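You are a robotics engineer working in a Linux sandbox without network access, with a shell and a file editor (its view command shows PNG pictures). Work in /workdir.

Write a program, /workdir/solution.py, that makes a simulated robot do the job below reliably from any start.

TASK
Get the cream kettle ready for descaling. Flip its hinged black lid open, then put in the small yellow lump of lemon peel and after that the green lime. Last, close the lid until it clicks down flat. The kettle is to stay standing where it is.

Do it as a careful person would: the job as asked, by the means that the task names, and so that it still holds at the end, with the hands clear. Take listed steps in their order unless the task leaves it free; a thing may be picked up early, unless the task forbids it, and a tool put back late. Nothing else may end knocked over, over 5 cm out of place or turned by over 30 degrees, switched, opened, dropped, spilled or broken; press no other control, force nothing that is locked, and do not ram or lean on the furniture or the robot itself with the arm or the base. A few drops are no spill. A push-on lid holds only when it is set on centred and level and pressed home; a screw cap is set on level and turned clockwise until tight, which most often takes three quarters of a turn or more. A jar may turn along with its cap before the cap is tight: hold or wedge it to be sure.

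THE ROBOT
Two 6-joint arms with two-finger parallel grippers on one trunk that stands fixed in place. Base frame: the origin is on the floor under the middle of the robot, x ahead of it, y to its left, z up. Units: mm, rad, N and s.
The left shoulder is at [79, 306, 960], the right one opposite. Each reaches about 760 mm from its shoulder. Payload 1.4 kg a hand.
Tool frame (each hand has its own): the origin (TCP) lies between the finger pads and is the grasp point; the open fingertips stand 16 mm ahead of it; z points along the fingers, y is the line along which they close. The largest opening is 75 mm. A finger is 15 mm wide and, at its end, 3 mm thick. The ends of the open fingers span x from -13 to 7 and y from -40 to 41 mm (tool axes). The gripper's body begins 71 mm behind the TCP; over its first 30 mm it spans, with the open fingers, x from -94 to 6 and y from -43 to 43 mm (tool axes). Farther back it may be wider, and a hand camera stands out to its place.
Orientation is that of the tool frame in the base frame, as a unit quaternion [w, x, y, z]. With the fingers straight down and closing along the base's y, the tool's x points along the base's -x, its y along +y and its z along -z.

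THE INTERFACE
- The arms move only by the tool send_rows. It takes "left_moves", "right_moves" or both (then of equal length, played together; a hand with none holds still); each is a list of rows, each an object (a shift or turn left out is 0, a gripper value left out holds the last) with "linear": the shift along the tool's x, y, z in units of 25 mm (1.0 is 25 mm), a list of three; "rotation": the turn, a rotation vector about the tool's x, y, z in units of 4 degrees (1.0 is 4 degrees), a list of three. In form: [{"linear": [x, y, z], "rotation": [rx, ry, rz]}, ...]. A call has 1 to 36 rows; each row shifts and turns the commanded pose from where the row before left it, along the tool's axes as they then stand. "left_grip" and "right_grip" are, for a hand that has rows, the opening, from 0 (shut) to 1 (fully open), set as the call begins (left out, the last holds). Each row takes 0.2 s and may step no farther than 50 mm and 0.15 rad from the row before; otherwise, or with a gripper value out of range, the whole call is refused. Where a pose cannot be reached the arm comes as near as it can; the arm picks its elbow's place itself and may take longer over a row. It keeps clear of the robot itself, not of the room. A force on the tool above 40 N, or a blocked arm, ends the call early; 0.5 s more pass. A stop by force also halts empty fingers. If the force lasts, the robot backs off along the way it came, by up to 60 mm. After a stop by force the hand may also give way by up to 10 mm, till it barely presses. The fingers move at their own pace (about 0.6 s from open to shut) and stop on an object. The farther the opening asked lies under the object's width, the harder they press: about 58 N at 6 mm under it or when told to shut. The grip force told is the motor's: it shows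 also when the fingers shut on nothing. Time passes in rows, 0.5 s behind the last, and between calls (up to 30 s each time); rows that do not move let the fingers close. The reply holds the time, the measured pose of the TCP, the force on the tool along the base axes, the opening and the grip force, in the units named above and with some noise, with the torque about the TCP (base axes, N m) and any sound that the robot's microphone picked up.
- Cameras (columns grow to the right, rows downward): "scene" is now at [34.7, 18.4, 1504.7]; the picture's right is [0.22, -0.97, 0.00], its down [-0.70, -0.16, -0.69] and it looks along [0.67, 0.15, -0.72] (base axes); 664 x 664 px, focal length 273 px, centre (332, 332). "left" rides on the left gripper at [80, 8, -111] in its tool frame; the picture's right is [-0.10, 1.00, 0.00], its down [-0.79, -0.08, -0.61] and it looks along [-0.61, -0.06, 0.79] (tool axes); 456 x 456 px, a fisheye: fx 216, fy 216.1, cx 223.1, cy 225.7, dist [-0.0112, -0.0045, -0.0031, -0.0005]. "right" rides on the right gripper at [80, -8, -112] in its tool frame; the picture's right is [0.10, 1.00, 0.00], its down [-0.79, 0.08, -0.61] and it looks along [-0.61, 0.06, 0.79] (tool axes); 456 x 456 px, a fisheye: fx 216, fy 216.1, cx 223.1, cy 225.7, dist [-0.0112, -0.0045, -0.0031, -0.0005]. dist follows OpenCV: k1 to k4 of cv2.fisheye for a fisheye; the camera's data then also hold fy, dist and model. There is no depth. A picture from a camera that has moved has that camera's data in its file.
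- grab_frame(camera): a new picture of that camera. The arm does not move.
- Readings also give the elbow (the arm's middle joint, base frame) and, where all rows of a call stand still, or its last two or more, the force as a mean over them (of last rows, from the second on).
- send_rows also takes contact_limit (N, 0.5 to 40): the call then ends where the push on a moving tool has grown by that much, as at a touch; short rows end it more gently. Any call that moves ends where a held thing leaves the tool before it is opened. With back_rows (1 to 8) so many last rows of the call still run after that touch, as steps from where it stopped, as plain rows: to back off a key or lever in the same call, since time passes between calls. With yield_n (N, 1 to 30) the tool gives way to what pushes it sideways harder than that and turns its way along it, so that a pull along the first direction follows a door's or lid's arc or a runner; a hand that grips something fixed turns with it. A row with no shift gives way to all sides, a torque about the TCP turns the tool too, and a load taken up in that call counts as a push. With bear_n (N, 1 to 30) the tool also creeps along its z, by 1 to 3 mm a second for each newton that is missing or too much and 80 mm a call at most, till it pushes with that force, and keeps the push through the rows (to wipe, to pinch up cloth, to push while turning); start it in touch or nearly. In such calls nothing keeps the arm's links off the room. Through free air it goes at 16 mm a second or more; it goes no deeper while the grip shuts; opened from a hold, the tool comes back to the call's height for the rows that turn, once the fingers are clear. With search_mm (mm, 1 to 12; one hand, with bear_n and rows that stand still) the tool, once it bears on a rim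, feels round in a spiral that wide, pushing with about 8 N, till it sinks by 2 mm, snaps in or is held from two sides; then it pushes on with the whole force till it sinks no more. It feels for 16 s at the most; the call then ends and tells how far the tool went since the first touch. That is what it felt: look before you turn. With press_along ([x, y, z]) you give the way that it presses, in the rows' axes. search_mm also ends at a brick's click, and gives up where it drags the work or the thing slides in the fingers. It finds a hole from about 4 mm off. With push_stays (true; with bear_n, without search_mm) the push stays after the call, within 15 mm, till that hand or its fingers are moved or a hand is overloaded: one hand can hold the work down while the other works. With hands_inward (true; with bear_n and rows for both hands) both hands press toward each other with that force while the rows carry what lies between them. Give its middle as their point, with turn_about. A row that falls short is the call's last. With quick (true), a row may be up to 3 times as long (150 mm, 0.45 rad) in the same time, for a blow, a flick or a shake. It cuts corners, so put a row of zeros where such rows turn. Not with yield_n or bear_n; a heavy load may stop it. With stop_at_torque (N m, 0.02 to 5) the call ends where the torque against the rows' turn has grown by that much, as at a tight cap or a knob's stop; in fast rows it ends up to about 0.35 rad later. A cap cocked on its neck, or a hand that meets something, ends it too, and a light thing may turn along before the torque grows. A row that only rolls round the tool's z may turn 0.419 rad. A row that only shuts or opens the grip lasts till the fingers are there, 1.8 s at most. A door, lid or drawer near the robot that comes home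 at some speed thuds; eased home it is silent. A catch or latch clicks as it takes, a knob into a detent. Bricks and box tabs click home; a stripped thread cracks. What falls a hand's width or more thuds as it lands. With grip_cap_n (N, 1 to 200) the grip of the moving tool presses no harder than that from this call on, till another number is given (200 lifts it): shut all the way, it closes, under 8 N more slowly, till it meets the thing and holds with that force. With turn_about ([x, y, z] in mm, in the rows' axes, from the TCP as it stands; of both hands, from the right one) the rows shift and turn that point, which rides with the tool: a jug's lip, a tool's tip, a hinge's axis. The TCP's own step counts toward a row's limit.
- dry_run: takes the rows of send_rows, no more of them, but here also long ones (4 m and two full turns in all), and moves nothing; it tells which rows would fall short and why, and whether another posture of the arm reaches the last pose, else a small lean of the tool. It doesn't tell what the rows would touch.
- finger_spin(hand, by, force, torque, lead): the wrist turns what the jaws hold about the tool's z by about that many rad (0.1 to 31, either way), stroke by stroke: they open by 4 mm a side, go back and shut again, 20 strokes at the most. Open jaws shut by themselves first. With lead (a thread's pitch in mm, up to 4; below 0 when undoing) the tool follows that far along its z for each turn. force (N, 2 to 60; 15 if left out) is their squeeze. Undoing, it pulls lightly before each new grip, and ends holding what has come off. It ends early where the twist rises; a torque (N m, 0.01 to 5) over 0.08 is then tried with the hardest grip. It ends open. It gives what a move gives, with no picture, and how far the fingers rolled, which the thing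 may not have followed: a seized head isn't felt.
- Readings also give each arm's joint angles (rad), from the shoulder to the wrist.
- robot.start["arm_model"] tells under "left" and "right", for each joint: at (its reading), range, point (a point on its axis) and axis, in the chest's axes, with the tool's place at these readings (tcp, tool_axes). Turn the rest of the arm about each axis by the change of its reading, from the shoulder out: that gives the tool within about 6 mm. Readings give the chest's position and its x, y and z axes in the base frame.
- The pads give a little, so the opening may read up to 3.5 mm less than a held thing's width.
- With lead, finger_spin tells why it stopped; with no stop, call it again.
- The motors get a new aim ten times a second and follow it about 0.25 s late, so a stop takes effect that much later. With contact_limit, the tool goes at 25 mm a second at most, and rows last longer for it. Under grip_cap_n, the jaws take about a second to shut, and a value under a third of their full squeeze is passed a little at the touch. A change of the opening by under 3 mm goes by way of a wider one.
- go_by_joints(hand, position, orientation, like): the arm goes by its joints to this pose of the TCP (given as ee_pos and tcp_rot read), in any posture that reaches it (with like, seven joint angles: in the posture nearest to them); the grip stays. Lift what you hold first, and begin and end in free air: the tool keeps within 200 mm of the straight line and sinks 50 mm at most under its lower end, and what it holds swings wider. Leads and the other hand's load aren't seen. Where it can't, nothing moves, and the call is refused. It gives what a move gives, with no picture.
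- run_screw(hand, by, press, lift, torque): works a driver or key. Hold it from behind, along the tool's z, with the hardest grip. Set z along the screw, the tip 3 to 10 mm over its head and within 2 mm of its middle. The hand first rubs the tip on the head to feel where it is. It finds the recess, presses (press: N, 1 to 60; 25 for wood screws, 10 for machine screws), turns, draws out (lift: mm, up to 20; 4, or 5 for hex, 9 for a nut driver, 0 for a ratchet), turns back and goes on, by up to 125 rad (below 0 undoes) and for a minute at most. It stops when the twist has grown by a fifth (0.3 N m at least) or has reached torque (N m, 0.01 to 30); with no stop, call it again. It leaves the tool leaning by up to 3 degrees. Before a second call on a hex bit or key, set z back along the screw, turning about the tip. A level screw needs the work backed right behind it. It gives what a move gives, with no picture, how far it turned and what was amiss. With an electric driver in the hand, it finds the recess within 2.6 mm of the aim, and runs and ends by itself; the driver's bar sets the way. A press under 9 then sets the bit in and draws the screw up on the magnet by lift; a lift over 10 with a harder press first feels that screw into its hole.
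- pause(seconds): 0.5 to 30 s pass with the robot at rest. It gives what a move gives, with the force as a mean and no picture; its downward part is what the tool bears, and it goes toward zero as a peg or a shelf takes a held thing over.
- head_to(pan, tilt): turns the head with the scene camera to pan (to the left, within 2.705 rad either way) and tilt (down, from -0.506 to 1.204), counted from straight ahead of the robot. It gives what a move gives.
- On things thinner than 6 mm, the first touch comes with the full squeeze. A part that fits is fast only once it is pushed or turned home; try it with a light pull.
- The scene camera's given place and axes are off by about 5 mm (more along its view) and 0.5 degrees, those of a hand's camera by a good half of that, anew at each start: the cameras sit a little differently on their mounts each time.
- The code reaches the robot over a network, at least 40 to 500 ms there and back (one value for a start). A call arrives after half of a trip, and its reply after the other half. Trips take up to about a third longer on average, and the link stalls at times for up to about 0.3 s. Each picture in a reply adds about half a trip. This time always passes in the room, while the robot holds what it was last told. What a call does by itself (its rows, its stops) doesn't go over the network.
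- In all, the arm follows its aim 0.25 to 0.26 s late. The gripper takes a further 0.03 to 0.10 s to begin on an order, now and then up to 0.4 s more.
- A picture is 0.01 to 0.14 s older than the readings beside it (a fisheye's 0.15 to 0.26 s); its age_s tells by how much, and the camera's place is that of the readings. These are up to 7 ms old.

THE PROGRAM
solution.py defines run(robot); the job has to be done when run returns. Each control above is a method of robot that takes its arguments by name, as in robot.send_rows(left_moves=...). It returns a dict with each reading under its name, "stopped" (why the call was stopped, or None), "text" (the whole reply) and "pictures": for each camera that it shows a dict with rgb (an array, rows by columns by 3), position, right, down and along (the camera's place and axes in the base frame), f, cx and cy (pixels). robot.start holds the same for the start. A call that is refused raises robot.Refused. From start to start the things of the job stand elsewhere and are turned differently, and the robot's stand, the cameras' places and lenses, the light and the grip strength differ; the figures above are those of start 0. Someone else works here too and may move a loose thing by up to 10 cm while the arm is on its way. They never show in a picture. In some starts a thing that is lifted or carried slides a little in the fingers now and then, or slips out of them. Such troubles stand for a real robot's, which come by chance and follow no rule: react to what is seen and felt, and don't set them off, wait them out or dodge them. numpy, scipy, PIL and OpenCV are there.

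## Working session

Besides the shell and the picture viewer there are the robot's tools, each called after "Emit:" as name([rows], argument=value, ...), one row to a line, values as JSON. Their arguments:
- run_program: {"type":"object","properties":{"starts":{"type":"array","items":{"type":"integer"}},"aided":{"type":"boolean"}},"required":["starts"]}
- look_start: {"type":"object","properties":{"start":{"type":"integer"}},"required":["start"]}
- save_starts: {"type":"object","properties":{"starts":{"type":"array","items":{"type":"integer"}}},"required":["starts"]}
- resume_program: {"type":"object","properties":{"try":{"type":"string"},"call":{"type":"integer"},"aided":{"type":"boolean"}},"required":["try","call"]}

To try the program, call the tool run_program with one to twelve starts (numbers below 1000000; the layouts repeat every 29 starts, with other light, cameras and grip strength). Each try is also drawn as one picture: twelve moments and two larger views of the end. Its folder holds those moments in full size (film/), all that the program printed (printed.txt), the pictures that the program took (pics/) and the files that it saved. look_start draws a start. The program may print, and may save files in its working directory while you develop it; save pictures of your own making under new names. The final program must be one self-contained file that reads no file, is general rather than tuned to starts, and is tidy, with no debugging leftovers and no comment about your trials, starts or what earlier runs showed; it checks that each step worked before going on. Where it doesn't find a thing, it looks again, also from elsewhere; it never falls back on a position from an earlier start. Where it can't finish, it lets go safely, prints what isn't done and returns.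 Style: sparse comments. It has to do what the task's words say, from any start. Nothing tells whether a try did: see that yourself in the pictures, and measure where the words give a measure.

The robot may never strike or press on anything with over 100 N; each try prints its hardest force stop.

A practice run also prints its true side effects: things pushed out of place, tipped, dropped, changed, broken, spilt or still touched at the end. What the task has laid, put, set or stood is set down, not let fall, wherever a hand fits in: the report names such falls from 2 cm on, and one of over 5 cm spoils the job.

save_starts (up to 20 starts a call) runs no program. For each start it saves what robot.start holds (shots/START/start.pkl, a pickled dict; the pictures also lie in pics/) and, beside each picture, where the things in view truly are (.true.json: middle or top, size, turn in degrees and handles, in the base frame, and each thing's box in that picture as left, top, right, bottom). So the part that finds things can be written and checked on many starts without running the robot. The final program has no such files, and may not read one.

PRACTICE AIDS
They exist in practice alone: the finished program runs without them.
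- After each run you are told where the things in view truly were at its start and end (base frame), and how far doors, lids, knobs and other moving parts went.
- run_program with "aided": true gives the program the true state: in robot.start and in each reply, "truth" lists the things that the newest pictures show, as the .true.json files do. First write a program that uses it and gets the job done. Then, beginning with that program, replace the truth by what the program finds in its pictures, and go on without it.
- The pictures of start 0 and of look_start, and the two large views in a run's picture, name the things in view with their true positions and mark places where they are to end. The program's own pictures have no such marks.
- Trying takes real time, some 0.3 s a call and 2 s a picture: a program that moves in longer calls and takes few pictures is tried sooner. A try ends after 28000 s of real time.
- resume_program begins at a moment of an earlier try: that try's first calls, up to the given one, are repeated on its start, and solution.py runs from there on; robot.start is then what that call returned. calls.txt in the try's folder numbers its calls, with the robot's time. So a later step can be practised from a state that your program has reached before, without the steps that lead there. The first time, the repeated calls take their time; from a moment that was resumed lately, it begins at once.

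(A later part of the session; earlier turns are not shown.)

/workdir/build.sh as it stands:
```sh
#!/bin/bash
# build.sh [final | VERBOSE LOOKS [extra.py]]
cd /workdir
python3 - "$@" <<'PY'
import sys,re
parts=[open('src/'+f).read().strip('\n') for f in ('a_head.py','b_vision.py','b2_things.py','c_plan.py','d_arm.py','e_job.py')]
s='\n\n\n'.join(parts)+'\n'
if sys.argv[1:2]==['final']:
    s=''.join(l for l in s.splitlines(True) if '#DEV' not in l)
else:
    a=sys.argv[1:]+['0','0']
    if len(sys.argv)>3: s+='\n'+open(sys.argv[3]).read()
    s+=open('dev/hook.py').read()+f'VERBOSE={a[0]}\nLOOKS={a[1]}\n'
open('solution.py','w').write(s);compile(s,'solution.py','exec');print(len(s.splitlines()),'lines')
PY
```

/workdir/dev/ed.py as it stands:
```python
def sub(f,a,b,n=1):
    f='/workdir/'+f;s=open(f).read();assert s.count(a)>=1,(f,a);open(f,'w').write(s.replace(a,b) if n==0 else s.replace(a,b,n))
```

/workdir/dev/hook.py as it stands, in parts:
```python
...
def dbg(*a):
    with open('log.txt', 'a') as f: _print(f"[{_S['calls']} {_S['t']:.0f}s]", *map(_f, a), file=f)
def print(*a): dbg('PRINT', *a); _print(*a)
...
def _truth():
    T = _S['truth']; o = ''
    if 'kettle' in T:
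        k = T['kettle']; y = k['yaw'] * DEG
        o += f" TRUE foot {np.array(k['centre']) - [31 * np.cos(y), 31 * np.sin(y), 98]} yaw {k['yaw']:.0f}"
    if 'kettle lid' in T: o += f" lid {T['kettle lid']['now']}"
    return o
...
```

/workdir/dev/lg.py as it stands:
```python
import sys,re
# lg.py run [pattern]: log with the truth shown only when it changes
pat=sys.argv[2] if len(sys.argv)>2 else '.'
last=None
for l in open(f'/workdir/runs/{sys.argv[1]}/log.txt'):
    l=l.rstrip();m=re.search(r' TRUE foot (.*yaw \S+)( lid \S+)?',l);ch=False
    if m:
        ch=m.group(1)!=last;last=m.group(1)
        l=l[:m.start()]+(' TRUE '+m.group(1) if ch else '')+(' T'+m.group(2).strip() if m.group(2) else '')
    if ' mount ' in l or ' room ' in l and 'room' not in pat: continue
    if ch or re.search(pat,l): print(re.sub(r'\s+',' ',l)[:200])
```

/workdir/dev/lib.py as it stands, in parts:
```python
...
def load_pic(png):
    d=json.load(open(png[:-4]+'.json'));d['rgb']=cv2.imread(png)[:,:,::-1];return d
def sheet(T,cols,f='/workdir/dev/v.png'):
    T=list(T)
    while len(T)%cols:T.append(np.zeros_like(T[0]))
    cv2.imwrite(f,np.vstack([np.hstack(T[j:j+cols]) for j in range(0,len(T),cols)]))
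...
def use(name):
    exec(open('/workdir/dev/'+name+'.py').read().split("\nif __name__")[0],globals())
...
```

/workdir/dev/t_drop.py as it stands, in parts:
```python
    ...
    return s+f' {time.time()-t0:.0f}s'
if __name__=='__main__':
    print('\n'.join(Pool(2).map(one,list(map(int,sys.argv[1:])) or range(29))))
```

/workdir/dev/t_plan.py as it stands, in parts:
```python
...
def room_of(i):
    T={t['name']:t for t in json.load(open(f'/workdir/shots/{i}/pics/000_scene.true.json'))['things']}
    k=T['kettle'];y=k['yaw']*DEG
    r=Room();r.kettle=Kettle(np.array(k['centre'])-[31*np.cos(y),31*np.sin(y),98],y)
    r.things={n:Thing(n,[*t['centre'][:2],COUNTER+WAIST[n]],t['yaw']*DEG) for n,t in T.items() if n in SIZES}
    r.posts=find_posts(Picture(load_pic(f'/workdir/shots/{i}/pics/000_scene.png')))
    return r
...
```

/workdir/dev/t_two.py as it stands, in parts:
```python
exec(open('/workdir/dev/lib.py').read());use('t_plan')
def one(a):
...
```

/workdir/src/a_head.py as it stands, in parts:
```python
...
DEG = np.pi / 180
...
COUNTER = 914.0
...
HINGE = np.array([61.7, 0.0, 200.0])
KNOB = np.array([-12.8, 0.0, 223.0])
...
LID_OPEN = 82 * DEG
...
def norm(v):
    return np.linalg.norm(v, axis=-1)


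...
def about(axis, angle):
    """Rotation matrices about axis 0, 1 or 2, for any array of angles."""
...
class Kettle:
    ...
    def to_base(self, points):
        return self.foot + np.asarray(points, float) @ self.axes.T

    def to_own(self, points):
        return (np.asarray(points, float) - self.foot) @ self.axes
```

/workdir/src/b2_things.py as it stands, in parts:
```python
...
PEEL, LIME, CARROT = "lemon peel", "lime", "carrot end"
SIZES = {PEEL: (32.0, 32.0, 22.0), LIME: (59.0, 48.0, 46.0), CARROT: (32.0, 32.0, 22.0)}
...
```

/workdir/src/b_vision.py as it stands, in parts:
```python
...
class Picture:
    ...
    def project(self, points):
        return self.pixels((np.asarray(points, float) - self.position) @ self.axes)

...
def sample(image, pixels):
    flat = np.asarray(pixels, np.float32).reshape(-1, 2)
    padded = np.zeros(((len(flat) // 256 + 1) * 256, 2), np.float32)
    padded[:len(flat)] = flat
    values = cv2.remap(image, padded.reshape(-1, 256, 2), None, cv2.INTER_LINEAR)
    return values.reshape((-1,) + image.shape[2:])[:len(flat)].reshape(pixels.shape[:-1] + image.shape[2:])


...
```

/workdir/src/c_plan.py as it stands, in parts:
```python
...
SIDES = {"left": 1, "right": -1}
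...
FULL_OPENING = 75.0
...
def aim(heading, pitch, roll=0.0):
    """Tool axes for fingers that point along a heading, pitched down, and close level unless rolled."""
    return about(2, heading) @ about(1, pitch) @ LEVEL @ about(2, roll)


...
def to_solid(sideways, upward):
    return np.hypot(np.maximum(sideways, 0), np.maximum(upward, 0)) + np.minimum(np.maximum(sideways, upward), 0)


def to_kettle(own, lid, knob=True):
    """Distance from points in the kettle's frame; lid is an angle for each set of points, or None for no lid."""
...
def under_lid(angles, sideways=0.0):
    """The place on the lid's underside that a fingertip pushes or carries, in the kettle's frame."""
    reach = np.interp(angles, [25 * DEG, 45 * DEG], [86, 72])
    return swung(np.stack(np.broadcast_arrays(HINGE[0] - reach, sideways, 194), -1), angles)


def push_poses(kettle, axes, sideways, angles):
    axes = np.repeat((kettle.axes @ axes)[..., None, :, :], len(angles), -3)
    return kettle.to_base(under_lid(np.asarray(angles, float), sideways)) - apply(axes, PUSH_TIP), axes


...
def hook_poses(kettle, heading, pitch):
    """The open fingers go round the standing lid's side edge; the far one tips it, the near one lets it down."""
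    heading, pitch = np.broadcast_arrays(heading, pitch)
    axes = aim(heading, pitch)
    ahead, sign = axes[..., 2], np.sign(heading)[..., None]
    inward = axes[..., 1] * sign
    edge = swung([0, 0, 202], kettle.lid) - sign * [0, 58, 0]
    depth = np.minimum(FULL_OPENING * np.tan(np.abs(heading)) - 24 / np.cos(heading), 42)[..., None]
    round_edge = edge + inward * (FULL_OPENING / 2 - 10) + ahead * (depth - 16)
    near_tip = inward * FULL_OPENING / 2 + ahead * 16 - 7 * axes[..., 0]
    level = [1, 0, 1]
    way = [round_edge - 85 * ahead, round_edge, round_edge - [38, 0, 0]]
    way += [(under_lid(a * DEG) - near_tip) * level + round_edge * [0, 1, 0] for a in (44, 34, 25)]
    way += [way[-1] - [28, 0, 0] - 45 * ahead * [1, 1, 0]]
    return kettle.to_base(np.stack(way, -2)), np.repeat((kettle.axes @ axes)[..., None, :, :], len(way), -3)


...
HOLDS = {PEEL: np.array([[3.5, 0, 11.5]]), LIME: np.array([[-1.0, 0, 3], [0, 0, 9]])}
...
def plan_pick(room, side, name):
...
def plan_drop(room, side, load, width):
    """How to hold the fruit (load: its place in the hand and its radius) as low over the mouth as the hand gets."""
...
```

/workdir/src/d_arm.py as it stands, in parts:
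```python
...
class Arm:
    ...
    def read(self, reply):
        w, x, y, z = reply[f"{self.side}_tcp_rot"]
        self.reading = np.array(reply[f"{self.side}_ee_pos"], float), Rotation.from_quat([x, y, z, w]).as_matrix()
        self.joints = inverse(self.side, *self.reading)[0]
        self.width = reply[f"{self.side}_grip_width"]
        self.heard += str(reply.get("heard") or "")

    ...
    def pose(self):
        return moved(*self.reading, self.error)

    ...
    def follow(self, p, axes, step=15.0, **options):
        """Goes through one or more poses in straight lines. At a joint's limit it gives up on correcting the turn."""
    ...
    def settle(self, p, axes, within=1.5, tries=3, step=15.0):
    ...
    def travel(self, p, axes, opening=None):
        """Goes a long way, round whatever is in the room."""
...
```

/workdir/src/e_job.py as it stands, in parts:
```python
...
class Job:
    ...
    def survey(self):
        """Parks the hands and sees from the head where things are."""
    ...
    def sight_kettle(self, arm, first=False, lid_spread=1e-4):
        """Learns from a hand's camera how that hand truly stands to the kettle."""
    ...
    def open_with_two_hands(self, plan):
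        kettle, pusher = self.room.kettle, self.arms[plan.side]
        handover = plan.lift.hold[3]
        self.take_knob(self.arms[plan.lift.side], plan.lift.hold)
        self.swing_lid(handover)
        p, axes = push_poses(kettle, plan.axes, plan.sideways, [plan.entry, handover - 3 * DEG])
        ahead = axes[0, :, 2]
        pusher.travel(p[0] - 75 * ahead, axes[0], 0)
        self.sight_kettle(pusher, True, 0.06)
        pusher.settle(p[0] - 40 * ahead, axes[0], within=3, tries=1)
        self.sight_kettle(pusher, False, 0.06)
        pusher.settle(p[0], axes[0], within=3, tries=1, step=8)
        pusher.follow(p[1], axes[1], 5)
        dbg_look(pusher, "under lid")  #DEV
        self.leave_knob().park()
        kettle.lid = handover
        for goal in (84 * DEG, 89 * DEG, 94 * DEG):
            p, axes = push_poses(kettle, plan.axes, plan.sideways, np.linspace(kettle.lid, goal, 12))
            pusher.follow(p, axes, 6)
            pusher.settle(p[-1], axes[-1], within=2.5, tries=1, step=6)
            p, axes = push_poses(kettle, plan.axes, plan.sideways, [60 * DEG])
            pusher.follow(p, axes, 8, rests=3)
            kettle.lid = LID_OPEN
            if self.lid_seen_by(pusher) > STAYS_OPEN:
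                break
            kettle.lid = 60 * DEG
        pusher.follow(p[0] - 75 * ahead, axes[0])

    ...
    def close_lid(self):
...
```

```bash
cd /workdir && python3 dev/lg.py 022_start2 'settle|swing|PRINT|at fruit'; echo;  python3 dev/lg.py 022_start4 'open|close|knob|swing|PRINT|lid by|under|hook|click|thud'
```

```text
[6 11s] survey q 0.87 shift [ 0.7 -1.6 1. ] turn [-0.1 0.2 -0.7] lid 1.6 TRUE [540. 134. 914.] yaw 90 Tlid -0.0
[9 20s] settle [ 1. 0.8 -3.4]
[11 22s] settle [ 1.4 0.4 -2. ]
[12 23s] settle [0.2 1.2 2.3]
[13 24s] settle [-1.1 -0.9 -0.2]
[16 34s] swing 81.00 [-2.5 0.7 0.4]
[20 42s] survey q 0.83 shift [-1.2 -0.6 1.6] turn [-0.1 0.3 0.1] lid 81.1 TRUE [542.2 138.1 914. ] yaw 94 Tlid 81.9
[23 50s] settle [ 0. -0.8 -4.2]
[26 53s] settle [1.7 0.4 2.3]
[27 54s] settle [-0.8 -0.8 0.3]
[29 56s] at fruit [-2.1 -1.8 -1. ] [ 1.3 -2.6 -0. ]
[35 72s] settle [ 2. -0.5 0.7]
[38 76s] settle [0.2 1.3 1.9]
[47 98s] settle [ 0.5 -0.2 -2.2]
[49 100s] settle [ 0.5 0.9 -1. ]
[51 102s] at fruit [-2.6 -1.4 -1.3] [ 3.1 0.6 -0.9]
[57 114s] settle [ 0.3 -0.2 4.8]
[61 118s] settle [-1.8 -0.7 4.3]
[62 120s] settle [-0.3 -0.5 3.8]
[72 139s] settle [-0. 0.4 1.5]
[74 141s] settle [ 0.6 -1. 3.3]
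[75 142s] settle [-1.5 0.2 1.1]
[76 143s] settle [-0.4 -0.2 0.2]
[79 153s] swing 0.00 [ 5.6 -5.5 -0.2]
[84 162s] PRINT Done: the lemon peel and the lime are in the kettle, and its lid is shut.
[84 162s] PRINT cpu 17 calls 84 time 162.00

[6 12s] survey q 0.87 shift [-6.6 0.5 7.8] turn [0.1 0.3 1.5] lid 1.6 TRUE [498.1 2.3 914. ] yaw 5 Tlid -0.0
[6 12s] open {cost=inf side=left hold=(0.00 0.17 0.00 1.43)} {cost=2.12 lift={cost=1.50 side=left hold=(-1.31 0.17 0.00 0.73)} side=right axes=hpr[15, 0, -20] sideways=-12 entry=0.49}
[13 33s] at knob Tlid -0.0
[15 41s] swing 42.00 [ 0.5 -0.3 -1.3]
[23 57s] under lid TRUE [498.1 1.3 914. ] yaw 5 Tlid 42.3
[31 76s] lid by right q 0.70 shift [ 22.3 -3.7 -11.9] turn [-0.9 1.9 5.7] lid 81.9 TRUE [502.5 -3.4 914. ] yaw 10 Tlid 82.0
[34 85s] plan {cost=0.23 side=left axes=hpr[-63, 50, 0] held=[ 3.5 0. 11.5] opening=52.00}
[46 110s] plan {cost=0.92 side=left place=[ -4. 0. 234.] axes=hpr[-29, 8, 0] opening=41.20}
[56 128s] left 2 rows [ 502.2 4.1 1141.1] F [-1.4 -0.8 0.1] w 41.00 thud
[60 138s] plan {cost=0.08 side=right axes=hpr[27, 50, 0] held=[-1. 0. 3.] opening=75.00}
[72 163s] plan {cost=1.26 side=right place=[ -4. 0. 234.] axes=hpr[34, 16, 0] opening=55.10}
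[81 180s] right 2 rows [ 506.8 -8.6 1139.7] F [ 0.4 0.7 -0.1] w 54.80 thud
[85 189s] close {cost=3.07 side=left hold=(4.58 0.17 0.00 1.43)} {cost=0.47 side=left hook=(-0.87 0.23)}
[93 205s] hook Tlid 81.9
[94 213s] left 35 rows [ 449.2 37.7 1129.3] F [ 3.8 -0.1 2. ] w 74.90 click
[95 213s] lid by left q 0.69 shift [ 5.1 6.4 -10.1] turn [2.5 0.5 5.9] lid -0.5 TRUE [498.5 3.4 914. ] yaw 18 Tlid -0.0
[97 220s] PRINT Done: the lemon peel and the lime are in the kettle, and its lid is shut.
[97 220s] PRINT cpu 25 calls 97 time 220.40
```

```bash
cd /workdir && python3 dev/lg.py 022_start4 . | tail -14; cat > dev/x_hook.py <<'E'
def close_by_hook(self, plan):
        arm, kettle = self.arms[plan.side], self.room.kettle
        p, axes = hook_poses(kettle, *plan.hook)
        arm.travel(p[0], axes[0], FULL_OPENING)
        kettle.lid = self.sight_kettle(arm, True, 0.06).lid
        p, axes = hook_poses(kettle, *plan.hook)
        arm.settle((p[0] + p[1]) / 2, axes[0], within=3, tries=1)
        kettle.lid = self.sight_kettle(arm, False, 0.06).lid
        p, axes = hook_poses(kettle, *plan.hook)
        arm.settle(p[1], axes[1], within=2, tries=2, step=8)
        for a,b in zip(p[1:],p[2:]):
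            for t in (0.33,.66,1):
                arm.follow(a+(b-a)*t,axes[0],5);arm.robot.grab_frame(camera='scene');dbg('hook',kettle.to_own(arm.pose[0]),_truth())
        return arm
Job.close_by_hook=close_by_hook
def run(robot):
    job=Job(robot)
    for a in job.arms.values(): a.parked=True
    job.survey();job.close_lid()
E
./build.sh 0 0 dev/x_hook.py; sed -n 80,86p runs/022_start4/calls.txt
```

```text
[85 189s] survey q 0.87 shift [-8. 0. 8.] turn [-0.1 0.3 1. ] lid 82.0 Tlid 81.9
[85 189s] close {cost=3.07 side=left hold=(4.58 0.17 0.00 1.43)} {cost=0.47 side=left hook=(-0.87 0.23)}
[86 196s] left 21 rows [ 478.8 79.6 1189.5] F [-1.7 1.9 -1.4] w 74.90
[87 196s] sight left q 0.91 shift [ 18.3 -0.9 -11.3] turn [ 2.3 0.9 -0.2] lid 81.3 Tlid 81.9
[88 199s] settle [0. 0.2 1.2]
[89 199s] sight left q 0.84 shift [ 18. -1.3 -11.2] turn [ 2.6 0.9 -0.2] lid 82.1 Tlid 81.9
[90 202s] settle [ 1.8 -0.9 0.2]
[91 203s] settle [-1.5 0.5 -1.8]
[93 205s] hook Tlid 81.9
[94 213s] left 35 rows [ 449.2 37.7 1129.3] F [ 3.8 -0.1 2. ] w 74.90 click
[95 213s] lid by left q 0.69 shift [ 5.1 6.4 -10.1] turn [2.5 0.5 5.9] lid -0.5 TRUE [498.5 3.4 914. ] yaw 18 Tlid -0.0
[97 220s] survey q 0.86 shift [-7.1 -0.6 8.5] turn [-0. 0.2 0.7] lid 1.4 Tlid -0.0
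[97 220s] PRINT Done: the lemon peel and the lime are in the kettle, and its lid is shut.
[97 220s] PRINT cpu 25 calls 97 time 220.40
1657 lines
80 178.3 s grab_frame
81 180.1 s send_rows
82 181.4 s send_rows
83 184.3 s send_rows
84 189.4 s send_rows
85 189.7 s grab_frame
86 195.6 s send_rows
```

Emit:
resume_program(try="022_start4", call=84, aided=true)

```text
start 4: the program ran to its end; ended at 243 s after 40 calls; force stops 0; side effects: none; picture: runs/023_start4/film.png
truly, at the start (base frame, mm): kettle lid middle [501.0, 3.0, 1113.0], turned to -0.0 degrees (shut 0.0, open 82.0); lemon peel middle [530.0, 138.0, 925.0], turned 88.0 degrees; kettle middle [529.0, 5.0, 1012.0], turned 5.0 degrees; lime middle [609.0, -224.0, 937.0], turned -155.0 degrees; carrot end middle [460.0, -231.0, 925.0], turned 0.0 degrees; top snack drawer middle [585.0, 65.0, 746.0], slid to 0.0 (shut 0.0, open 475.0); kettle switch middle [561.0, -90.0, 936.0], turned to -0.0 degrees (shut 0.0, open 14.0)
truly, at the end (base frame, mm): kettle lid middle [502.0, 4.0, 1113.0], turned to -0.0 degrees (shut 0.0, open 82.0); kettle middle [529.0, 11.0, 1012.0], turned 16.0 degrees; carrot end middle [460.0, -231.0, 925.0], turned 0.0 degrees
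truly, parts that move: kettle lid turns from 0 (shut) to 82 (open) degrees: -0 at the start, -0 to 82 on the way, -0 at the end; top snack drawer slides from 0 (shut) to 475 (open) mm: 0 at the start, 0 to 0 on the way, 0 at the end; kettle switch turns from 0 (shut) to 14 (open) degrees: -0 at the start, -0 to -0 on the way, 0 at the end; salad spinner crank turns from 0 (shut) to 360 (open) degrees: 0 at the start, 0 to 0 on the way, 0 at the end; salad spinner lid turns from 0 (shut) to 100 (open) degrees: -0 at the start, -0 to -0 on the way, -0 at the end; spinner basket turns from 0 (shut) to 360 (open) degrees: 0 at the start, 0 to 0 on the way, 0 at the end
cpu 5 calls 40 time 242.5
```

```bash
cd /workdir && python3 dev/lg.py 023_start4 . | cut -c1-150; cat > dev/sc.py <<'E'
import sys,cv2,numpy as np,glob,json
# sc.py run cols size half [slice]: crops of scene pictures round the kettle
exec(open('/workdir/dev/lib.py').read())
run,cols,size,half=sys.argv[1],*map(int,sys.argv[2:5])
F=eval("sorted(glob.glob(f'/workdir/runs/{run}/pics/*_scene.png'))["+(sys.argv[5] if len(sys.argv)>5 else ':')+']')
at=np.array(eval(sys.argv[6]),float) if len(sys.argv)>6 else Kettle(*pickle.load(open(f'/workdir/runs/{run}/fits.pkl','rb'))[0]['kettle']).to_base([20,0,220])
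T=[]
for f in F:
    d=load_pic(f);c=Picture(d).project(at);k=size/2/half
    im=cv2.warpAffine((255*(d['rgb'][:,:,::-1]/255)**0.7).astype(np.uint8),np.array([[k,0,size/2-k*c[0]],[0,k,size/2-k*c[1]]]),(size,size),flags=cv2.INTER_CUBIC)
    cv2.putText(im,f[-13:-10],(5,20),0,0.6,(0,255,255),2);T.append(im)
sheet(T,cols)
E
python3 dev/sc.py 023_start4 5 300 60 -16:-1
```

```text
[1 0s] survey q 0.86 shift [-6.5 -0. 7.4] turn [-0.1 0.3 -0.5] lid 82.3 TRUE [502.5 -3.4 914. ] yaw 10 Tlid 81.9
[1 0s] close {cost=3.18 side=left hold=(4.58 0.17 0.00 1.43)} {cost=0.47 side=left hook=(-0.87 0.23)}
[2 192s] left 21 rows [ 479.8 81.6 1190.7] F [-0.3 0.5 1.2] w 75.10
[3 192s] sight left q 0.92 shift [ 16.3 1.1 -12. ] turn [ 2.4 1. -0.2] lid 81.5 Tlid 81.9
[4 195s] settle [-0.4 -0.9 -1.3]
[5 195s] sight left q 0.83 shift [ 16.1 1.1 -11.2] turn [ 2.6 0.8 -0.2] lid 82.4 Tlid 81.9
[6 199s] settle [ 0.8 -2.3 -4. ]
[7 200s] settle [ 0.8 0.5 -0.6]
[9 202s] hook [ 40.2 19.8 249.5] Tlid 81.9
[11 204s] hook [ 28.2 19.3 249.8] Tlid 54.6
[13 207s] hook [ 15.1 17.6 249.8] Tlid 47.4
[15 208s] hook [ 16.8 18.6 248.7] Tlid 47.2
[17 210s] hook [ 17.9 18.1 247.9] Tlid 47.1
[19 213s] hook [ 20.6 18.1 248. ] Tlid 48.5
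[21 215s] hook [ 19.9 18.6 240.4] Tlid 46.3
[23 217s] hook [ 16. 18.3 234. ] Tlid 43.3
[25 219s] hook [ 13. 18.2 233. ] Tlid 41.5
[27 221s] hook [ 12.1 18. 232.4] Tlid 40.9
[29 223s] hook [ 11.1 18.1 231.9] Tlid 39.7
[31 226s] hook [ 7.8 20. 230.7] TRUE [501.6 -1.9 914. ] yaw 11 Tlid 37.7
[33 229s] hook [-11.3 32.2 231.1] TRUE [499.1 2. 914. ] yaw 15 Tlid 26.6
[34 232s] left 7 rows [ 468.6 31.8 1129.7] F [ 2.9 -2. 1.3] w 75.10 click
[35 232s] hook [-36.4 42.1 226.7] TRUE [499.2 2.5 914. ] yaw 16 Tlid -0.0
[37 235s] hook [-53.4 52.9 228.4] Tlid -0.0
[38 235s] lid by left q 0.74 shift [ 7.6 6.2 -10.4] turn [2.5 0.5 5. ] lid -0.1 Tlid -0.0
[40 242s] survey q 0.81 shift [-3.9 -0.5 5.7] turn [-0.1 0.2 1.2] lid 3.1 Tlid -0.0
[40 242s] PRINT cpu 5 calls 40 time 242.50
```

View /workdir/dev/v.png

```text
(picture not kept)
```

```bash
cd /workdir && cat > dev/t_hook.py <<'E'
exec(open('/workdir/dev/lib.py').read())
def finger_pts():
    P=[]
    for z in np.linspace(-54,16,36):
        top=np.interp(z,[-54,-34,10,16],[-80,-39,-10,-7]);th=np.interp(z,[-54,-16,16],[23,7.3,2])
        for x in np.linspace(top,8.2,int((8.2-top)/3)+2):
            t=np.interp(x,[top,8.2],[min(th,3),th]);P+=[(x,0,z),(x,t,z)]
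    return np.array(P)
FP=finger_pts()
BODY=np.array([(x,y,-55) for x in np.arange(-94,9,4) for y in np.arange(-45,46,4)],float)
def lid_only(own,lid):
    shut = HINGE + (own - HINGE) @ about(1, lid)
    out = norm(shut[..., :2]);top = 211.5 - 8 * np.minimum(out / 58, 1) ** 2
    return np.minimum(to_solid(np.maximum(out - 59, -42 - shut[..., 0]), np.maximum(shut[..., 2] - top, 193.5 - shut[..., 2])),norm(shut - KNOB + [0, 0, 2]) - 12)
A=np.arange(0,83,1.)
def spans(p,axes,sign,opening=75):
    o=[]
    for pts in ((FP+[0,opening/2,0])*[1,sign,1],(FP+[0,opening/2,0])*[1,-sign,1],BODY):
        w=p+pts@axes.T;hit=A[np.array([lid_only(w,a*DEG).min()<0 for a in A])]
        o.append(f'{hit.min():.0f}-{hit.max():.0f}' if len(hit) else '-')
    w=p+np.vstack([(FP+[0,opening/2,0]),(FP+[0,opening/2,0])*[1,-1,1],BODY])@axes.T
    return o,round(float(to_kettle(w,None).min()))
if __name__=='__main__':
    k=Kettle([0,0,0],0,82*DEG)
    for h,pt in((-50,13),(-50,3),(-60,8),(-40,8)):
        p,axes=hook_poses(k,h*DEG,pt*DEG);print(h,pt)
        for a,b in zip(p,p[1:]):
            for t in (.5,1): print('  ',a+(b-a)*t,spans(a+(b-a)*t,axes[0],-1))
E
OMP_NUM_THREADS=1 python3 dev/t_hook.py
```

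```text
-50 13
   [ 23.7  52.6 265.1] (['34-55', '-', '-'], 56)
   [ 50.3  20.9 255.5] (['19-69', '-', '35-54'], 46)
   [ 31.3  20.9 255.5] (['13-56', '74-82', '-'], 46)
   [ 12.3  20.9 255.5] (['25-46', '55-82', '-'], 46)
   [ 17.6  20.9 249.2] (['7-47', '57-82', '-'], 40)
   [ 22.9  20.9 243. ] (['3-48', '59-82', '-'], 33)
   [ 16.4  20.9 239.7] (['0-43', '50-82', '-'], 30)
   [ 10.   20.9 236.4] (['0-39', '40-82', '-'], 27)
   [  4.4  20.9 232. ] (['0-35', '31-75', '-'], 22)
   [ -1.1  20.9 227.7] (['5-31', '21-65', '-'], 18)
   [-29.2  37.7 227.7] (['-', '12-41', '-'], 18)
   [-57.3  54.5 227.7] (['-', '-', '-'], 22)
-50 3
   [ 23.4  52.9 262.2] (['31-54', '-', '-'], 55)
   [ 50.7  20.4 260. ] (['19-71', '-', '32-53'], 53)
   [ 31.7  20.4 260. ] (['16-58', '74-82', '-'], 53)
   [ 12.7  20.4 260. ] (['27-48', '56-82', '-'], 53)
   [ 18.1  20.4 250. ] (['8-46', '56-82', '-'], 43)
   [ 23.5  20.4 240. ] (['0-45', '58-82', '-'], 33)
   [ 17.   20.4 236.7] (['0-41', '47-82', '-'], 30)
   [ 10.5  20.4 233.4] (['0-37', '36-82', '-'], 26)
   [  5.   20.4 229.1] (['0-33', '26-75', '-'], 22)
   [ -0.6  20.4 224.8] (['5-29', '18-65', '-'], 18)
   [-29.   37.6 224.8] (['-', '12-39', '-'], 18)
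   [-57.4  54.9 224.8] (['-', '-', '-'], 21)
-60 8
   [ 23.1  58.4 263.7] (['33-52', '-', '-'], 55)
   [ 44.2  22.  257.8] (['18-61', '-', '-'], 49)
   [ 25.2  22.  257.8] (['13-51', '72-82', '-'], 49)
   [  6.2  22.  257.8] (['25-41', '55-82', '-'], 49)
   [ 17.7  22.  249.6] (['7-45', '61-82', '-'], 41)
   [ 29.3  22.  241.5] (['2-49', '74-82', '-'], 33)
   [ 22.8  22.  238.2] (['0-44', '62-82', '-'], 30)
   [ 16.3  22.  234.9] (['0-40', '50-82', '-'], 27)
   [ 10.8  22.  230.5] (['0-35', '39-82', '-'], 22)
   [  5.3  22.  226.2] (['0-31', '27-77', '-'], 18)
   [-19.9  41.2 226.2] (['-', '14-48', '-'], 18)
   [-45.   60.5 226.2] (['-', '-', '-'], 19)
-40 8
   [ 17.   54.1 265.1] (['32-55', '-', '-'], 57)
   [ 49.3  27.  259.2] (['19-75', '-', '33-51'], 51)
   [ 30.3  27.  259.2] (['16-61', '76-82', '-'], 51)
   [ 11.3  27.  259.2] (['16-50', '58-82', '-'], 51)
   [ 13.9  27.  250.3] (['8-47', '55-82', '-'], 42)
   [ 16.5  27.  241.5] (['1-45', '55-82', '-'], 33)
   [ 10.   27.  238.2] (['0-41', '45-80', '-'], 30)
   [  3.5  27.  234.9] (['0-37', '34-71', '-'], 27)
   [ -2.   27.  230.5] (['0-33', '25-62', '-'], 22)
   [ -7.6  27.  226.2] (['4-29', '18-53', '-'], 18)
   [-38.6  41.3 226.2] (['-', '-', '-'], 18)
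   [-69.7  55.6 226.2] (['-', '-', '-'], 23)
```

```bash
cd /workdir && python3 - <<'E'
exec(open('/workdir/dev/ed.py').read())
sub('src/c_plan.py','''    near_tip = inward * FULL_OPENING / 2 + ahead * 16 - 7 * axes[..., 0]
    level = [1, 0, 1]
    way = [round_edge - 85 * ahead, round_edge, round_edge - [38, 0, 0]]
    way += [(under_lid(a * DEG) - near_tip) * level + round_edge * [0, 1, 0] for a in (44, 34, 25)]
    way += [way[-1] - [28, 0, 0] - 45 * ahead * [1, 1, 0]]
''','''    near_tip = inward * FULL_OPENING / 2 + ahead * 16 - 7 * axes[..., 0]
    far_finger_clear = (-sign * 67 + inward * FULL_OPENING / 2 - ahead * 16) * [0, 1, 0]
    way = [round_edge - 85 * ahead, round_edge, round_edge - [36, 0, 0]]
    way += [(under_lid(a * DEG) - near_tip) * [1, 0, 1] + far_finger_clear for a in (47, 34, 21)]
    way += [way[-1] - [22, 0, 0] - 45 * ahead * [1, 1, 0]]
''')
E
OMP_NUM_THREADS=1 python3 dev/t_hook.py
```

```text
-50 13
   [ 23.7  52.6 265.1] (['34-55', '-', '-'], 56)
   [ 50.3  20.9 255.5] (['19-69', '-', '35-54'], 46)
   [ 32.3  20.9 255.5] (['13-56', '75-82', '-'], 46)
   [ 14.3  20.9 255.5] (['14-47', '57-82', '-'], 46)
   [ 20.1  37.9 250.4] (['8-49', '76-82', '-'], 41)
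   [ 25.9  54.8 245.3] (['22-50', '-', '-'], 36)
   [ 17.9  54.8 240.9] (['16-45', '-', '-'], 31)
   [ 10.   54.8 236.4] (['12-39', '-', '-'], 27)
   [  3.5  54.8 229.2] (['6-34', '-', '-'], 20)
   [ -3.   54.8 222. ] (['1-28', '-', '-'], 12)
   [-28.1  71.6 222. ] (['-', '-', '-'], 13)
   [-53.2  88.4 222. ] (['-', '-', '-'], 34)
-50 3
   [ 23.4  52.9 262.2] (['31-54', '-', '-'], 55)
   [ 50.7  20.4 260. ] (['19-71', '-', '32-53'], 53)
   [ 32.7  20.4 260. ] (['16-59', '75-82', '-'], 53)
   [ 14.7  20.4 260. ] (['27-49', '58-82', '-'], 53)
   [ 20.6  37.8 251.2] (['9-48', '76-82', '-'], 44)
   [ 26.4  55.1 242.4] (['20-47', '-', '-'], 35)
   [ 18.5  55.1 237.9] (['16-42', '-', '-'], 31)
   [ 10.5  55.1 233.4] (['11-37', '-', '-'], 26)
   [  4.   55.1 226.3] (['6-31', '-', '-'], 19)
   [ -2.5  55.1 219.1] (['1-25', '-', '-'], 12)
   [-28.   72.3 219.1] (['-', '-', '-'], 12)
   [-53.4  89.6 219.1] (['-', '-', '-'], 33)
-60 8
   [ 23.1  58.4 263.7] (['33-52', '-', '-'], 55)
   [ 44.2  22.  257.8] (['18-61', '-', '-'], 49)
   [ 26.2  22.  257.8] (['13-52', '73-82', '-'], 49)
   [  8.2  22.  257.8] (['25-42', '56-82', '-'], 49)
   [ 20.2  42.  250.8] (['10-46', '78-82', '-'], 42)
   [ 32.3  62.  243.9] (['23-50', '-', '-'], 36)
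   [ 24.3  62.  239.4] (['17-44', '-', '-'], 31)
   [ 16.3  62.  234.9] (['13-39', '-', '-'], 27)
   [  9.8  62.  227.7] (['7-33', '-', '-'], 19)
   [  3.3  62.  220.5] (['2-27', '-', '-'], 12)
   [-18.8  81.3 220.5] (['-', '-', '-'], 14)
   [-41.  100.6 220.5] (['-', '-', '-'], 38)
-40 8
   [ 17.   54.1 265.1] (['32-55', '-', '-'], 57)
   [ 49.3  27.  259.2] (['19-75', '-', '33-51'], 51)
   [ 31.3  27.  259.2] (['16-61', '77-82', '-'], 51)
   [ 13.3  27.  259.2] (['15-51', '60-82', '-'], 51)
   [ 16.3  37.7 251.5] (['9-49', '74-82', '-'], 43)
   [ 19.4  48.5 243.9] (['17-47', '-', '-'], 36)
   [ 11.5  48.5 239.4] (['5-42', '-', '-'], 31)
   [  3.5  48.5 234.9] (['0-37', '-', '-'], 27)
   [ -3.   48.5 227.7] (['0-31', '-', '-'], 19)
   [ -9.5  48.5 220.5] (['1-25', '-', '-'], 12)
   [-37.6  62.8 220.5] (['-', '-', '-'], 12)
   [-65.7  77.1 220.5] (['-', '-', '-'], 31)
```

```bash
cd /workdir && cat > dev/t_push.py <<'E'
exec(open('/workdir/dev/lib.py').read());use('t_hook')
import builtins
A=np.arange(0,110,1.)
k=Kettle([0,0,0],0,0)
for h,pt,r,sw in((15,0,-20,-12),(-5,5,-60,12),(35,10,0,-12),(15,0,-80,-12)):
    an=np.array([28,39,50,60,70,78,82,84])
    p,axes=push_poses(k,aim(h*DEG,pt*DEG,r*DEG),sw,an*DEG);print(h,pt,r)
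    for a,pp in zip(an,p): print('  ',a,pp,spans(pp,axes[0],1,0))
E
OMP_NUM_THREADS=1 python3 dev/t_push.py; python3 dev/lg.py 022_start4 . | sed -n 1,22p | cut -c1-140
```

```text
15 0 -20
   28 [-30.3 -17.5 230.3] (['8-29', '9-30', '-'], 21)
   39 [-16.4 -17.5 239.5] (['13-40', '15-41', '-'], 21)
   50 [ -4.3 -17.5 247.5] (['17-51', '20-52', '-'], 28)
   60 [  5.4 -17.5 255.6] (['21-61', '25-61', '-'], 37)
   70 [ 16.3 -17.5 261.8] (['24-70', '29-71', '-'], 44)
   78 [ 25.8 -17.5 265.4] (['26-78', '32-79', '-'], 47)
   82 [ 30.6 -17.5 266.7] (['27-82', '33-82', '27-40'], 48)
   84 [ 33.1 -17.5 267.2] (['27-84', '34-84', '23-42'], 49)
-5 5 -60
   28 [-31.6  10.  233.5] (['0-29', '0-30', '-'], 22)
   39 [-17.6  10.  242.7] (['3-40', '4-41', '-'], 23)
   50 [ -5.5  10.  250.7] (['9-51', '12-52', '-'], 20)
   60 [  4.1  10.  258.8] (['16-61', '19-61', '-'], 26)
   70 [ 15.1  10.  265. ] (['22-71', '25-71', '-'], 32)
   78 [ 24.5  10.  268.6] (['26-78', '30-79', '17-31'], 35)
   82 [ 29.4  10.  269.9] (['27-82', '32-83', '18-36'], 37)
   84 [ 31.9  10.  270.4] (['27-84', '32-84', '18-39'], 37)
35 10 0
   28 [-28.7 -21.4 232.9] (['9-33', '9-34', '-'], 24)
   39 [-14.8 -21.4 242.1] (['11-42', '18-43', '-'], 33)
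   50 [ -2.7 -21.4 250.1] (['24-52', '26-52', '-'], 41)
   60 [  7.  -21.4 258.2] (['30-61', '32-62', '-'], 49)
   70 [ 18.  -21.4 264.4] (['35-71', '38-72', '-'], 56)
   78 [ 27.4 -21.4 268. ] (['38-79', '42-80', '-'], 59)
   82 [ 32.3 -21.4 269.3] (['40-83', '45-83', '-'], 60)
   84 [ 34.7 -21.4 269.8] (['40-84', '45-85', '-'], 61)
15 0 -80
   28 [-29.6 -19.9 233.4] (['4-28', '8-29', '-'], 12)
   39 [-15.7 -19.9 242.6] (['9-39', '12-40', '-'], 7)
   50 [ -3.6 -19.9 250.6] (['15-51', '18-52', '-'], 11)
   60 [  6.1 -19.9 258.7] (['21-61', '25-62', '-'], 17)
   70 [ 17.  -19.9 264.9] (['22-72', '32-72', '10-22'], 24)
   78 [ 26.4 -19.9 268.5] (['25-80', '36-80', '12-34'], 27)
   82 [ 31.3 -19.9 269.8] (['26-84', '38-84', '13-40'], 28)
   84 [ 33.8 -19.9 270.3] (['27-86', '38-86', '14-43'], 29)
[6 12s] survey q 0.87 shift [-6.6 0.5 7.8] turn [0.1 0.3 1.5] lid 1.6 TRUE [498.1 2.3 914. ] yaw 5 Tlid -0.0
[6 12s] open {cost=inf side=left hold=(0.00 0.17 0.00 1.43)} {cost=2.12 lift={cost=1.50 side=left hold=(-1.31 0.17 0.00 0.73)} side=right ax
[7 26s] left 25 rows [ 456.2 66.1 1170.8] F [-0.6 0.9 1.4] w 51.80
[8 26s] sight left q 0.79 shift [15.8 0.3 -9.4] turn [ 1.1 0.4 -0.5] lid -0.0 Tlid -0.0
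[9 29s] settle [ 1.5 -1.1 -1.2]
[10 29s] sight left q 0.89 shift [15.4 -0.6 -9.4] turn [ 1.2 0.2 -0.4] lid 0.0 Tlid -0.0
[11 32s] settle [ 1.2 -1. 1.8]
[12 33s] settle [-0.7 -0.1 0.5]
[13 33s] at knob Tlid -0.0
[14 37s] left 2 rows [ 492.3 6.4 1130.5] F [-3.7 2.2 0.9] w 23.30
[15 41s] swing 42.00 [ 0.5 -0.3 -1.3]
[16 48s] right 27 rows [ 394.7 -43.4 1146.8] F [ 1.4 -0.4 2.4] w 0.00
[17 48s] sight right q 0.78 shift [ 16.7 1.1 -12.5] turn [-0.9 1.1 -0.7] lid 40.8 Tlid 42.3
[18 51s] settle [1.3 0.1 3.1]
[20 52s] sight right q 0.78 shift [ 18.3 -2.7 -11.5] turn [-0.7 1.5 0.4] lid 40.7 Tlid 42.3
[21 55s] settle [-1.6 -0.2 -1.8]
[23 57s] under lid TRUE [498.1 1.3 914. ] yaw 5 Tlid 42.3
[24 60s] left 2 rows [ 527.4 9.6 1175.2] F [-0.5 -0.3 0.1] w 52.10
[28 72s] settle [ 2.6 1.1 -1.6]
[31 76s] lid by right q 0.70 shift [ 22.3 -3.7 -11.9] turn [-0.9 1.9 5.7] lid 81.9 TRUE [502.5 -3.4 914. ] yaw 10 Tlid 82.0
[34 85s] survey q 0.86 shift [-3.8 -0.7 8.1] turn [-0.1 0.3 0.8] lid 82.0 Tlid 82.0
[34 85s] fetch lemon peel (0.23 4.94) (0.90 0.90)
```

```bash
cd /workdir && python3 - <<'E'
exec(open('/workdir/dev/ed.py').read())
f='src/e_job.py'
sub(f,"(84 * DEG, 89 * DEG, 94 * DEG)","(80 * DEG, 85 * DEG, 90 * DEG)")
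sub(f,"            pusher.settle(p[-1], axes[-1], within=2.5, tries=1, step=6)\n","")
E
cat > dev/t_tab.py <<'E'
exec(open('/workdir/dev/lib.py').read());use('t_plan')
def one(i):
    r=room_of(i);r.kettle.lid=LID_OPEN;s=f'{i:2d} K {xy(r.kettle.foot)} y{r.kettle.yaw/DEG:.0f} C {xy(r.things[CARROT].centre) if CARROT in r.things else ""}'
    for n in (PEEL,LIME):
        s+=f' | {xy(r.things[n].centre) if n in r.things else None}'
        if n not in r.things: continue
        for sd in SIDES:
            a=plan_pick(r,sd,n);b=plan_drop(r,sd,np.append(HOLDS[n][0],SIZES[n][0]/2),30 if n==PEEL else 45)
            s+=f' {sd[0]} {a.cost:.1f}+{b.cost:.1f}'.replace('inf','x')
    return s
if __name__=='__main__':
    print('\n'.join(Pool(2).map(one,list(map(int,sys.argv[1:])) or range(29))))
E
time OMP_NUM_THREADS=1 python3 dev/t_tab.py
```

```text
 0 K 540,138 y90 C 460,-142 | 687,300 l 0.8+1.1 r x+0.9 | 455,-43 l 0.1+1.7 r 0.1+1.3
 1 K 552,-86 y81 C 409,-320 | 583,133 l 0.2+1.3 r 5.9+0.9 | 660,-266 l x+2.0 r 0.6+1.3
 2 K 540,134 y90 C 460,-146 | 661,289 l 0.7+1.1 r x+0.9 | 528,-16 l 0.6+1.7 r 0.2+1.3
 3 K 414,-58 y-94 C 460,-362 | 510,208 l 0.0+0.9 r 4.8+2.5 | 646,-239 l x+1.3 r 0.2+3.4
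 4 K 498,2 y5 C 460,-231 | 530,138 l 0.3+0.9 r 7.8+0.9 | 609,-224 l x+1.3 r 0.1+1.3
 5 K 457,-118 y-4 C 350,-370 | 579,57 l 0.1+0.9 r 1.8+0.9 | 553,-383 l x+1.3 r 0.0+1.3
 6 K 449,51 y57 C 460,-215 | 567,307 l 0.0+1.0 r x+0.9 | 680,-194 l x+1.4 r 0.9+1.3
 7 K 580,-44 y-136 C 560,-264 | 677,252 l 0.3+1.0 r x+3.4 | 678,-276 l x+1.5 r 0.7+5.1
 8 K 623,56 y-150 C 560,-242 | 546,286 l 0.0+1.6 r x+4.3 | 689,-277 l x+2.5 r 0.9+6.9
 9 K 447,95 y117 C 351,-270 | 549,301 l 0.0+3.2 r x+0.9 | 554,-195 l 4.3+3.9 r 0.3+1.3
10 K 582,-42 y167 C  | 610,156 l 0.1+3.6 r x+3.0 | 756,-221 l x+5.1 r 4.6+3.8
11 K 623,63 y154 C 560,-191 | 573,249 l 0.1+3.6 r x+1.5 | 650,-202 l x+6.1 r 0.2+2.6
12 K 509,-40 y-79 C 377,-380 | 460,103 l 0.1+0.9 r 0.3+1.1 | 558,-239 l x+1.3 r 0.6+1.7
13 K 549,49 y-170 C 406,-270 | 589,190 l 0.3+3.3 r x+3.5 | 446,-148 l 0.4+3.8 r 0.0+4.4
14 K 433,82 y-86 C 410,-209 | 378,228 l 0.1+0.9 r 0.8+3.2 | 530,-216 l 5.8+1.3 r 0.0+3.7
15 K 622,-76 y-149 C 610,-328 | 629,256 l 0.1+1.5 r x+3.5 | 754,-339 l x+2.2 r 4.3+5.6
16 K 461,-14 y-7 C 510,-269 | 485,130 l 0.2+0.9 r 2.4+0.9 | 569,-155 l x+1.3 r 0.3+1.3
17 K 507,-153 y161 C 410,-404 | 583,158 l 0.0+3.9 r 8.9+3.2 | 503,-325 l x+5.2 r 0.2+3.8
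18 K 602,168 y-150 C 560,-156 | 786,255 l x+2.5 r x+x | 786,-132 l x+3.7 r x+x
19 K 509,-4 y163 C 460,-248 | 427,230 l 0.0+3.4 r 1.0+1.9 | 612,-195 l x+4.8 r 0.3+3.3
20 K 491,-13 y114 C 460,-279 | 476,255 l 0.0+3.3 r 8.5+0.9 | 659,-301 l x+4.2 r 0.5+1.3
21 K 441,53 y-26 C 460,-201 | 654,176 l 0.2+0.9 r x+0.9 | 657,-236 l x+1.3 r 0.2+1.3
22 K 596,-80 y-2 C 610,-375 | 598,137 l 0.1+0.9 r 8.4+0.9 | 724,-229 l x+1.3 r 2.2+1.3
23 K 572,78 y-88 C 558,-270 | 610,190 l 1.8+0.9 r x+1.4 | 754,-273 l x+1.3 r 4.2+2.3
24 K 468,-14 y3 C 460,-201 | 682,334 l 0.5+0.9 r x+0.9 | 607,-150 l x+1.3 r 0.2+1.3
25 K 492,-59 y126 C 460,-420 | 691,54 l 4.6+3.4 r x+1.0 | 538,-390 l x+4.9 r 0.1+1.5
26 K 444,84 y-89 C 460,-197 | 657,282 l 0.2+0.9 r x+3.2 | 642,-206 l x+1.3 r 0.2+3.9
27 K 553,12 y55 C 412,-168 | 728,173 l 5.3+1.0 r x+0.9 | 566,-240 l x+1.3 r 0.0+1.3
28 K 564,-51 y86 C 560,-290 | 576,241 l 0.0+1.4 r x+0.9 | 695,-249 l x+2.0 r 0.9+1.3
real	4m27.911s
user	6m20.933s
sys	0m7.903s
```

```bash
cd /workdir && python3 - <<'E'
exec(open('/workdir/dev/lib.py').read())
T=[]
for i in (18,10,15,23,25,27):
    d=load_pic(f'shots/{i}/pics/000_scene.png');pic=Picture(d)
    X,Y=np.meshgrid(np.linspace(1100,100,500),np.linspace(500,-500,500),indexing='ij')
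    im=sample(pic.rgb,pic.project(np.stack([X,Y,0*X+COUNTER],-1)))[:,:,::-1].astype(np.uint8).copy()
    for x in range(200,1100,200): cv2.putText(im,str(x),(2,(1100-x)//2),0,.4,(0,255,255),1)
    cv2.putText(im,str(i),(230,490),0,.8,(0,255,255),2);T.append(im)
sheet(T,3)
E
```

```text
(no output)
```

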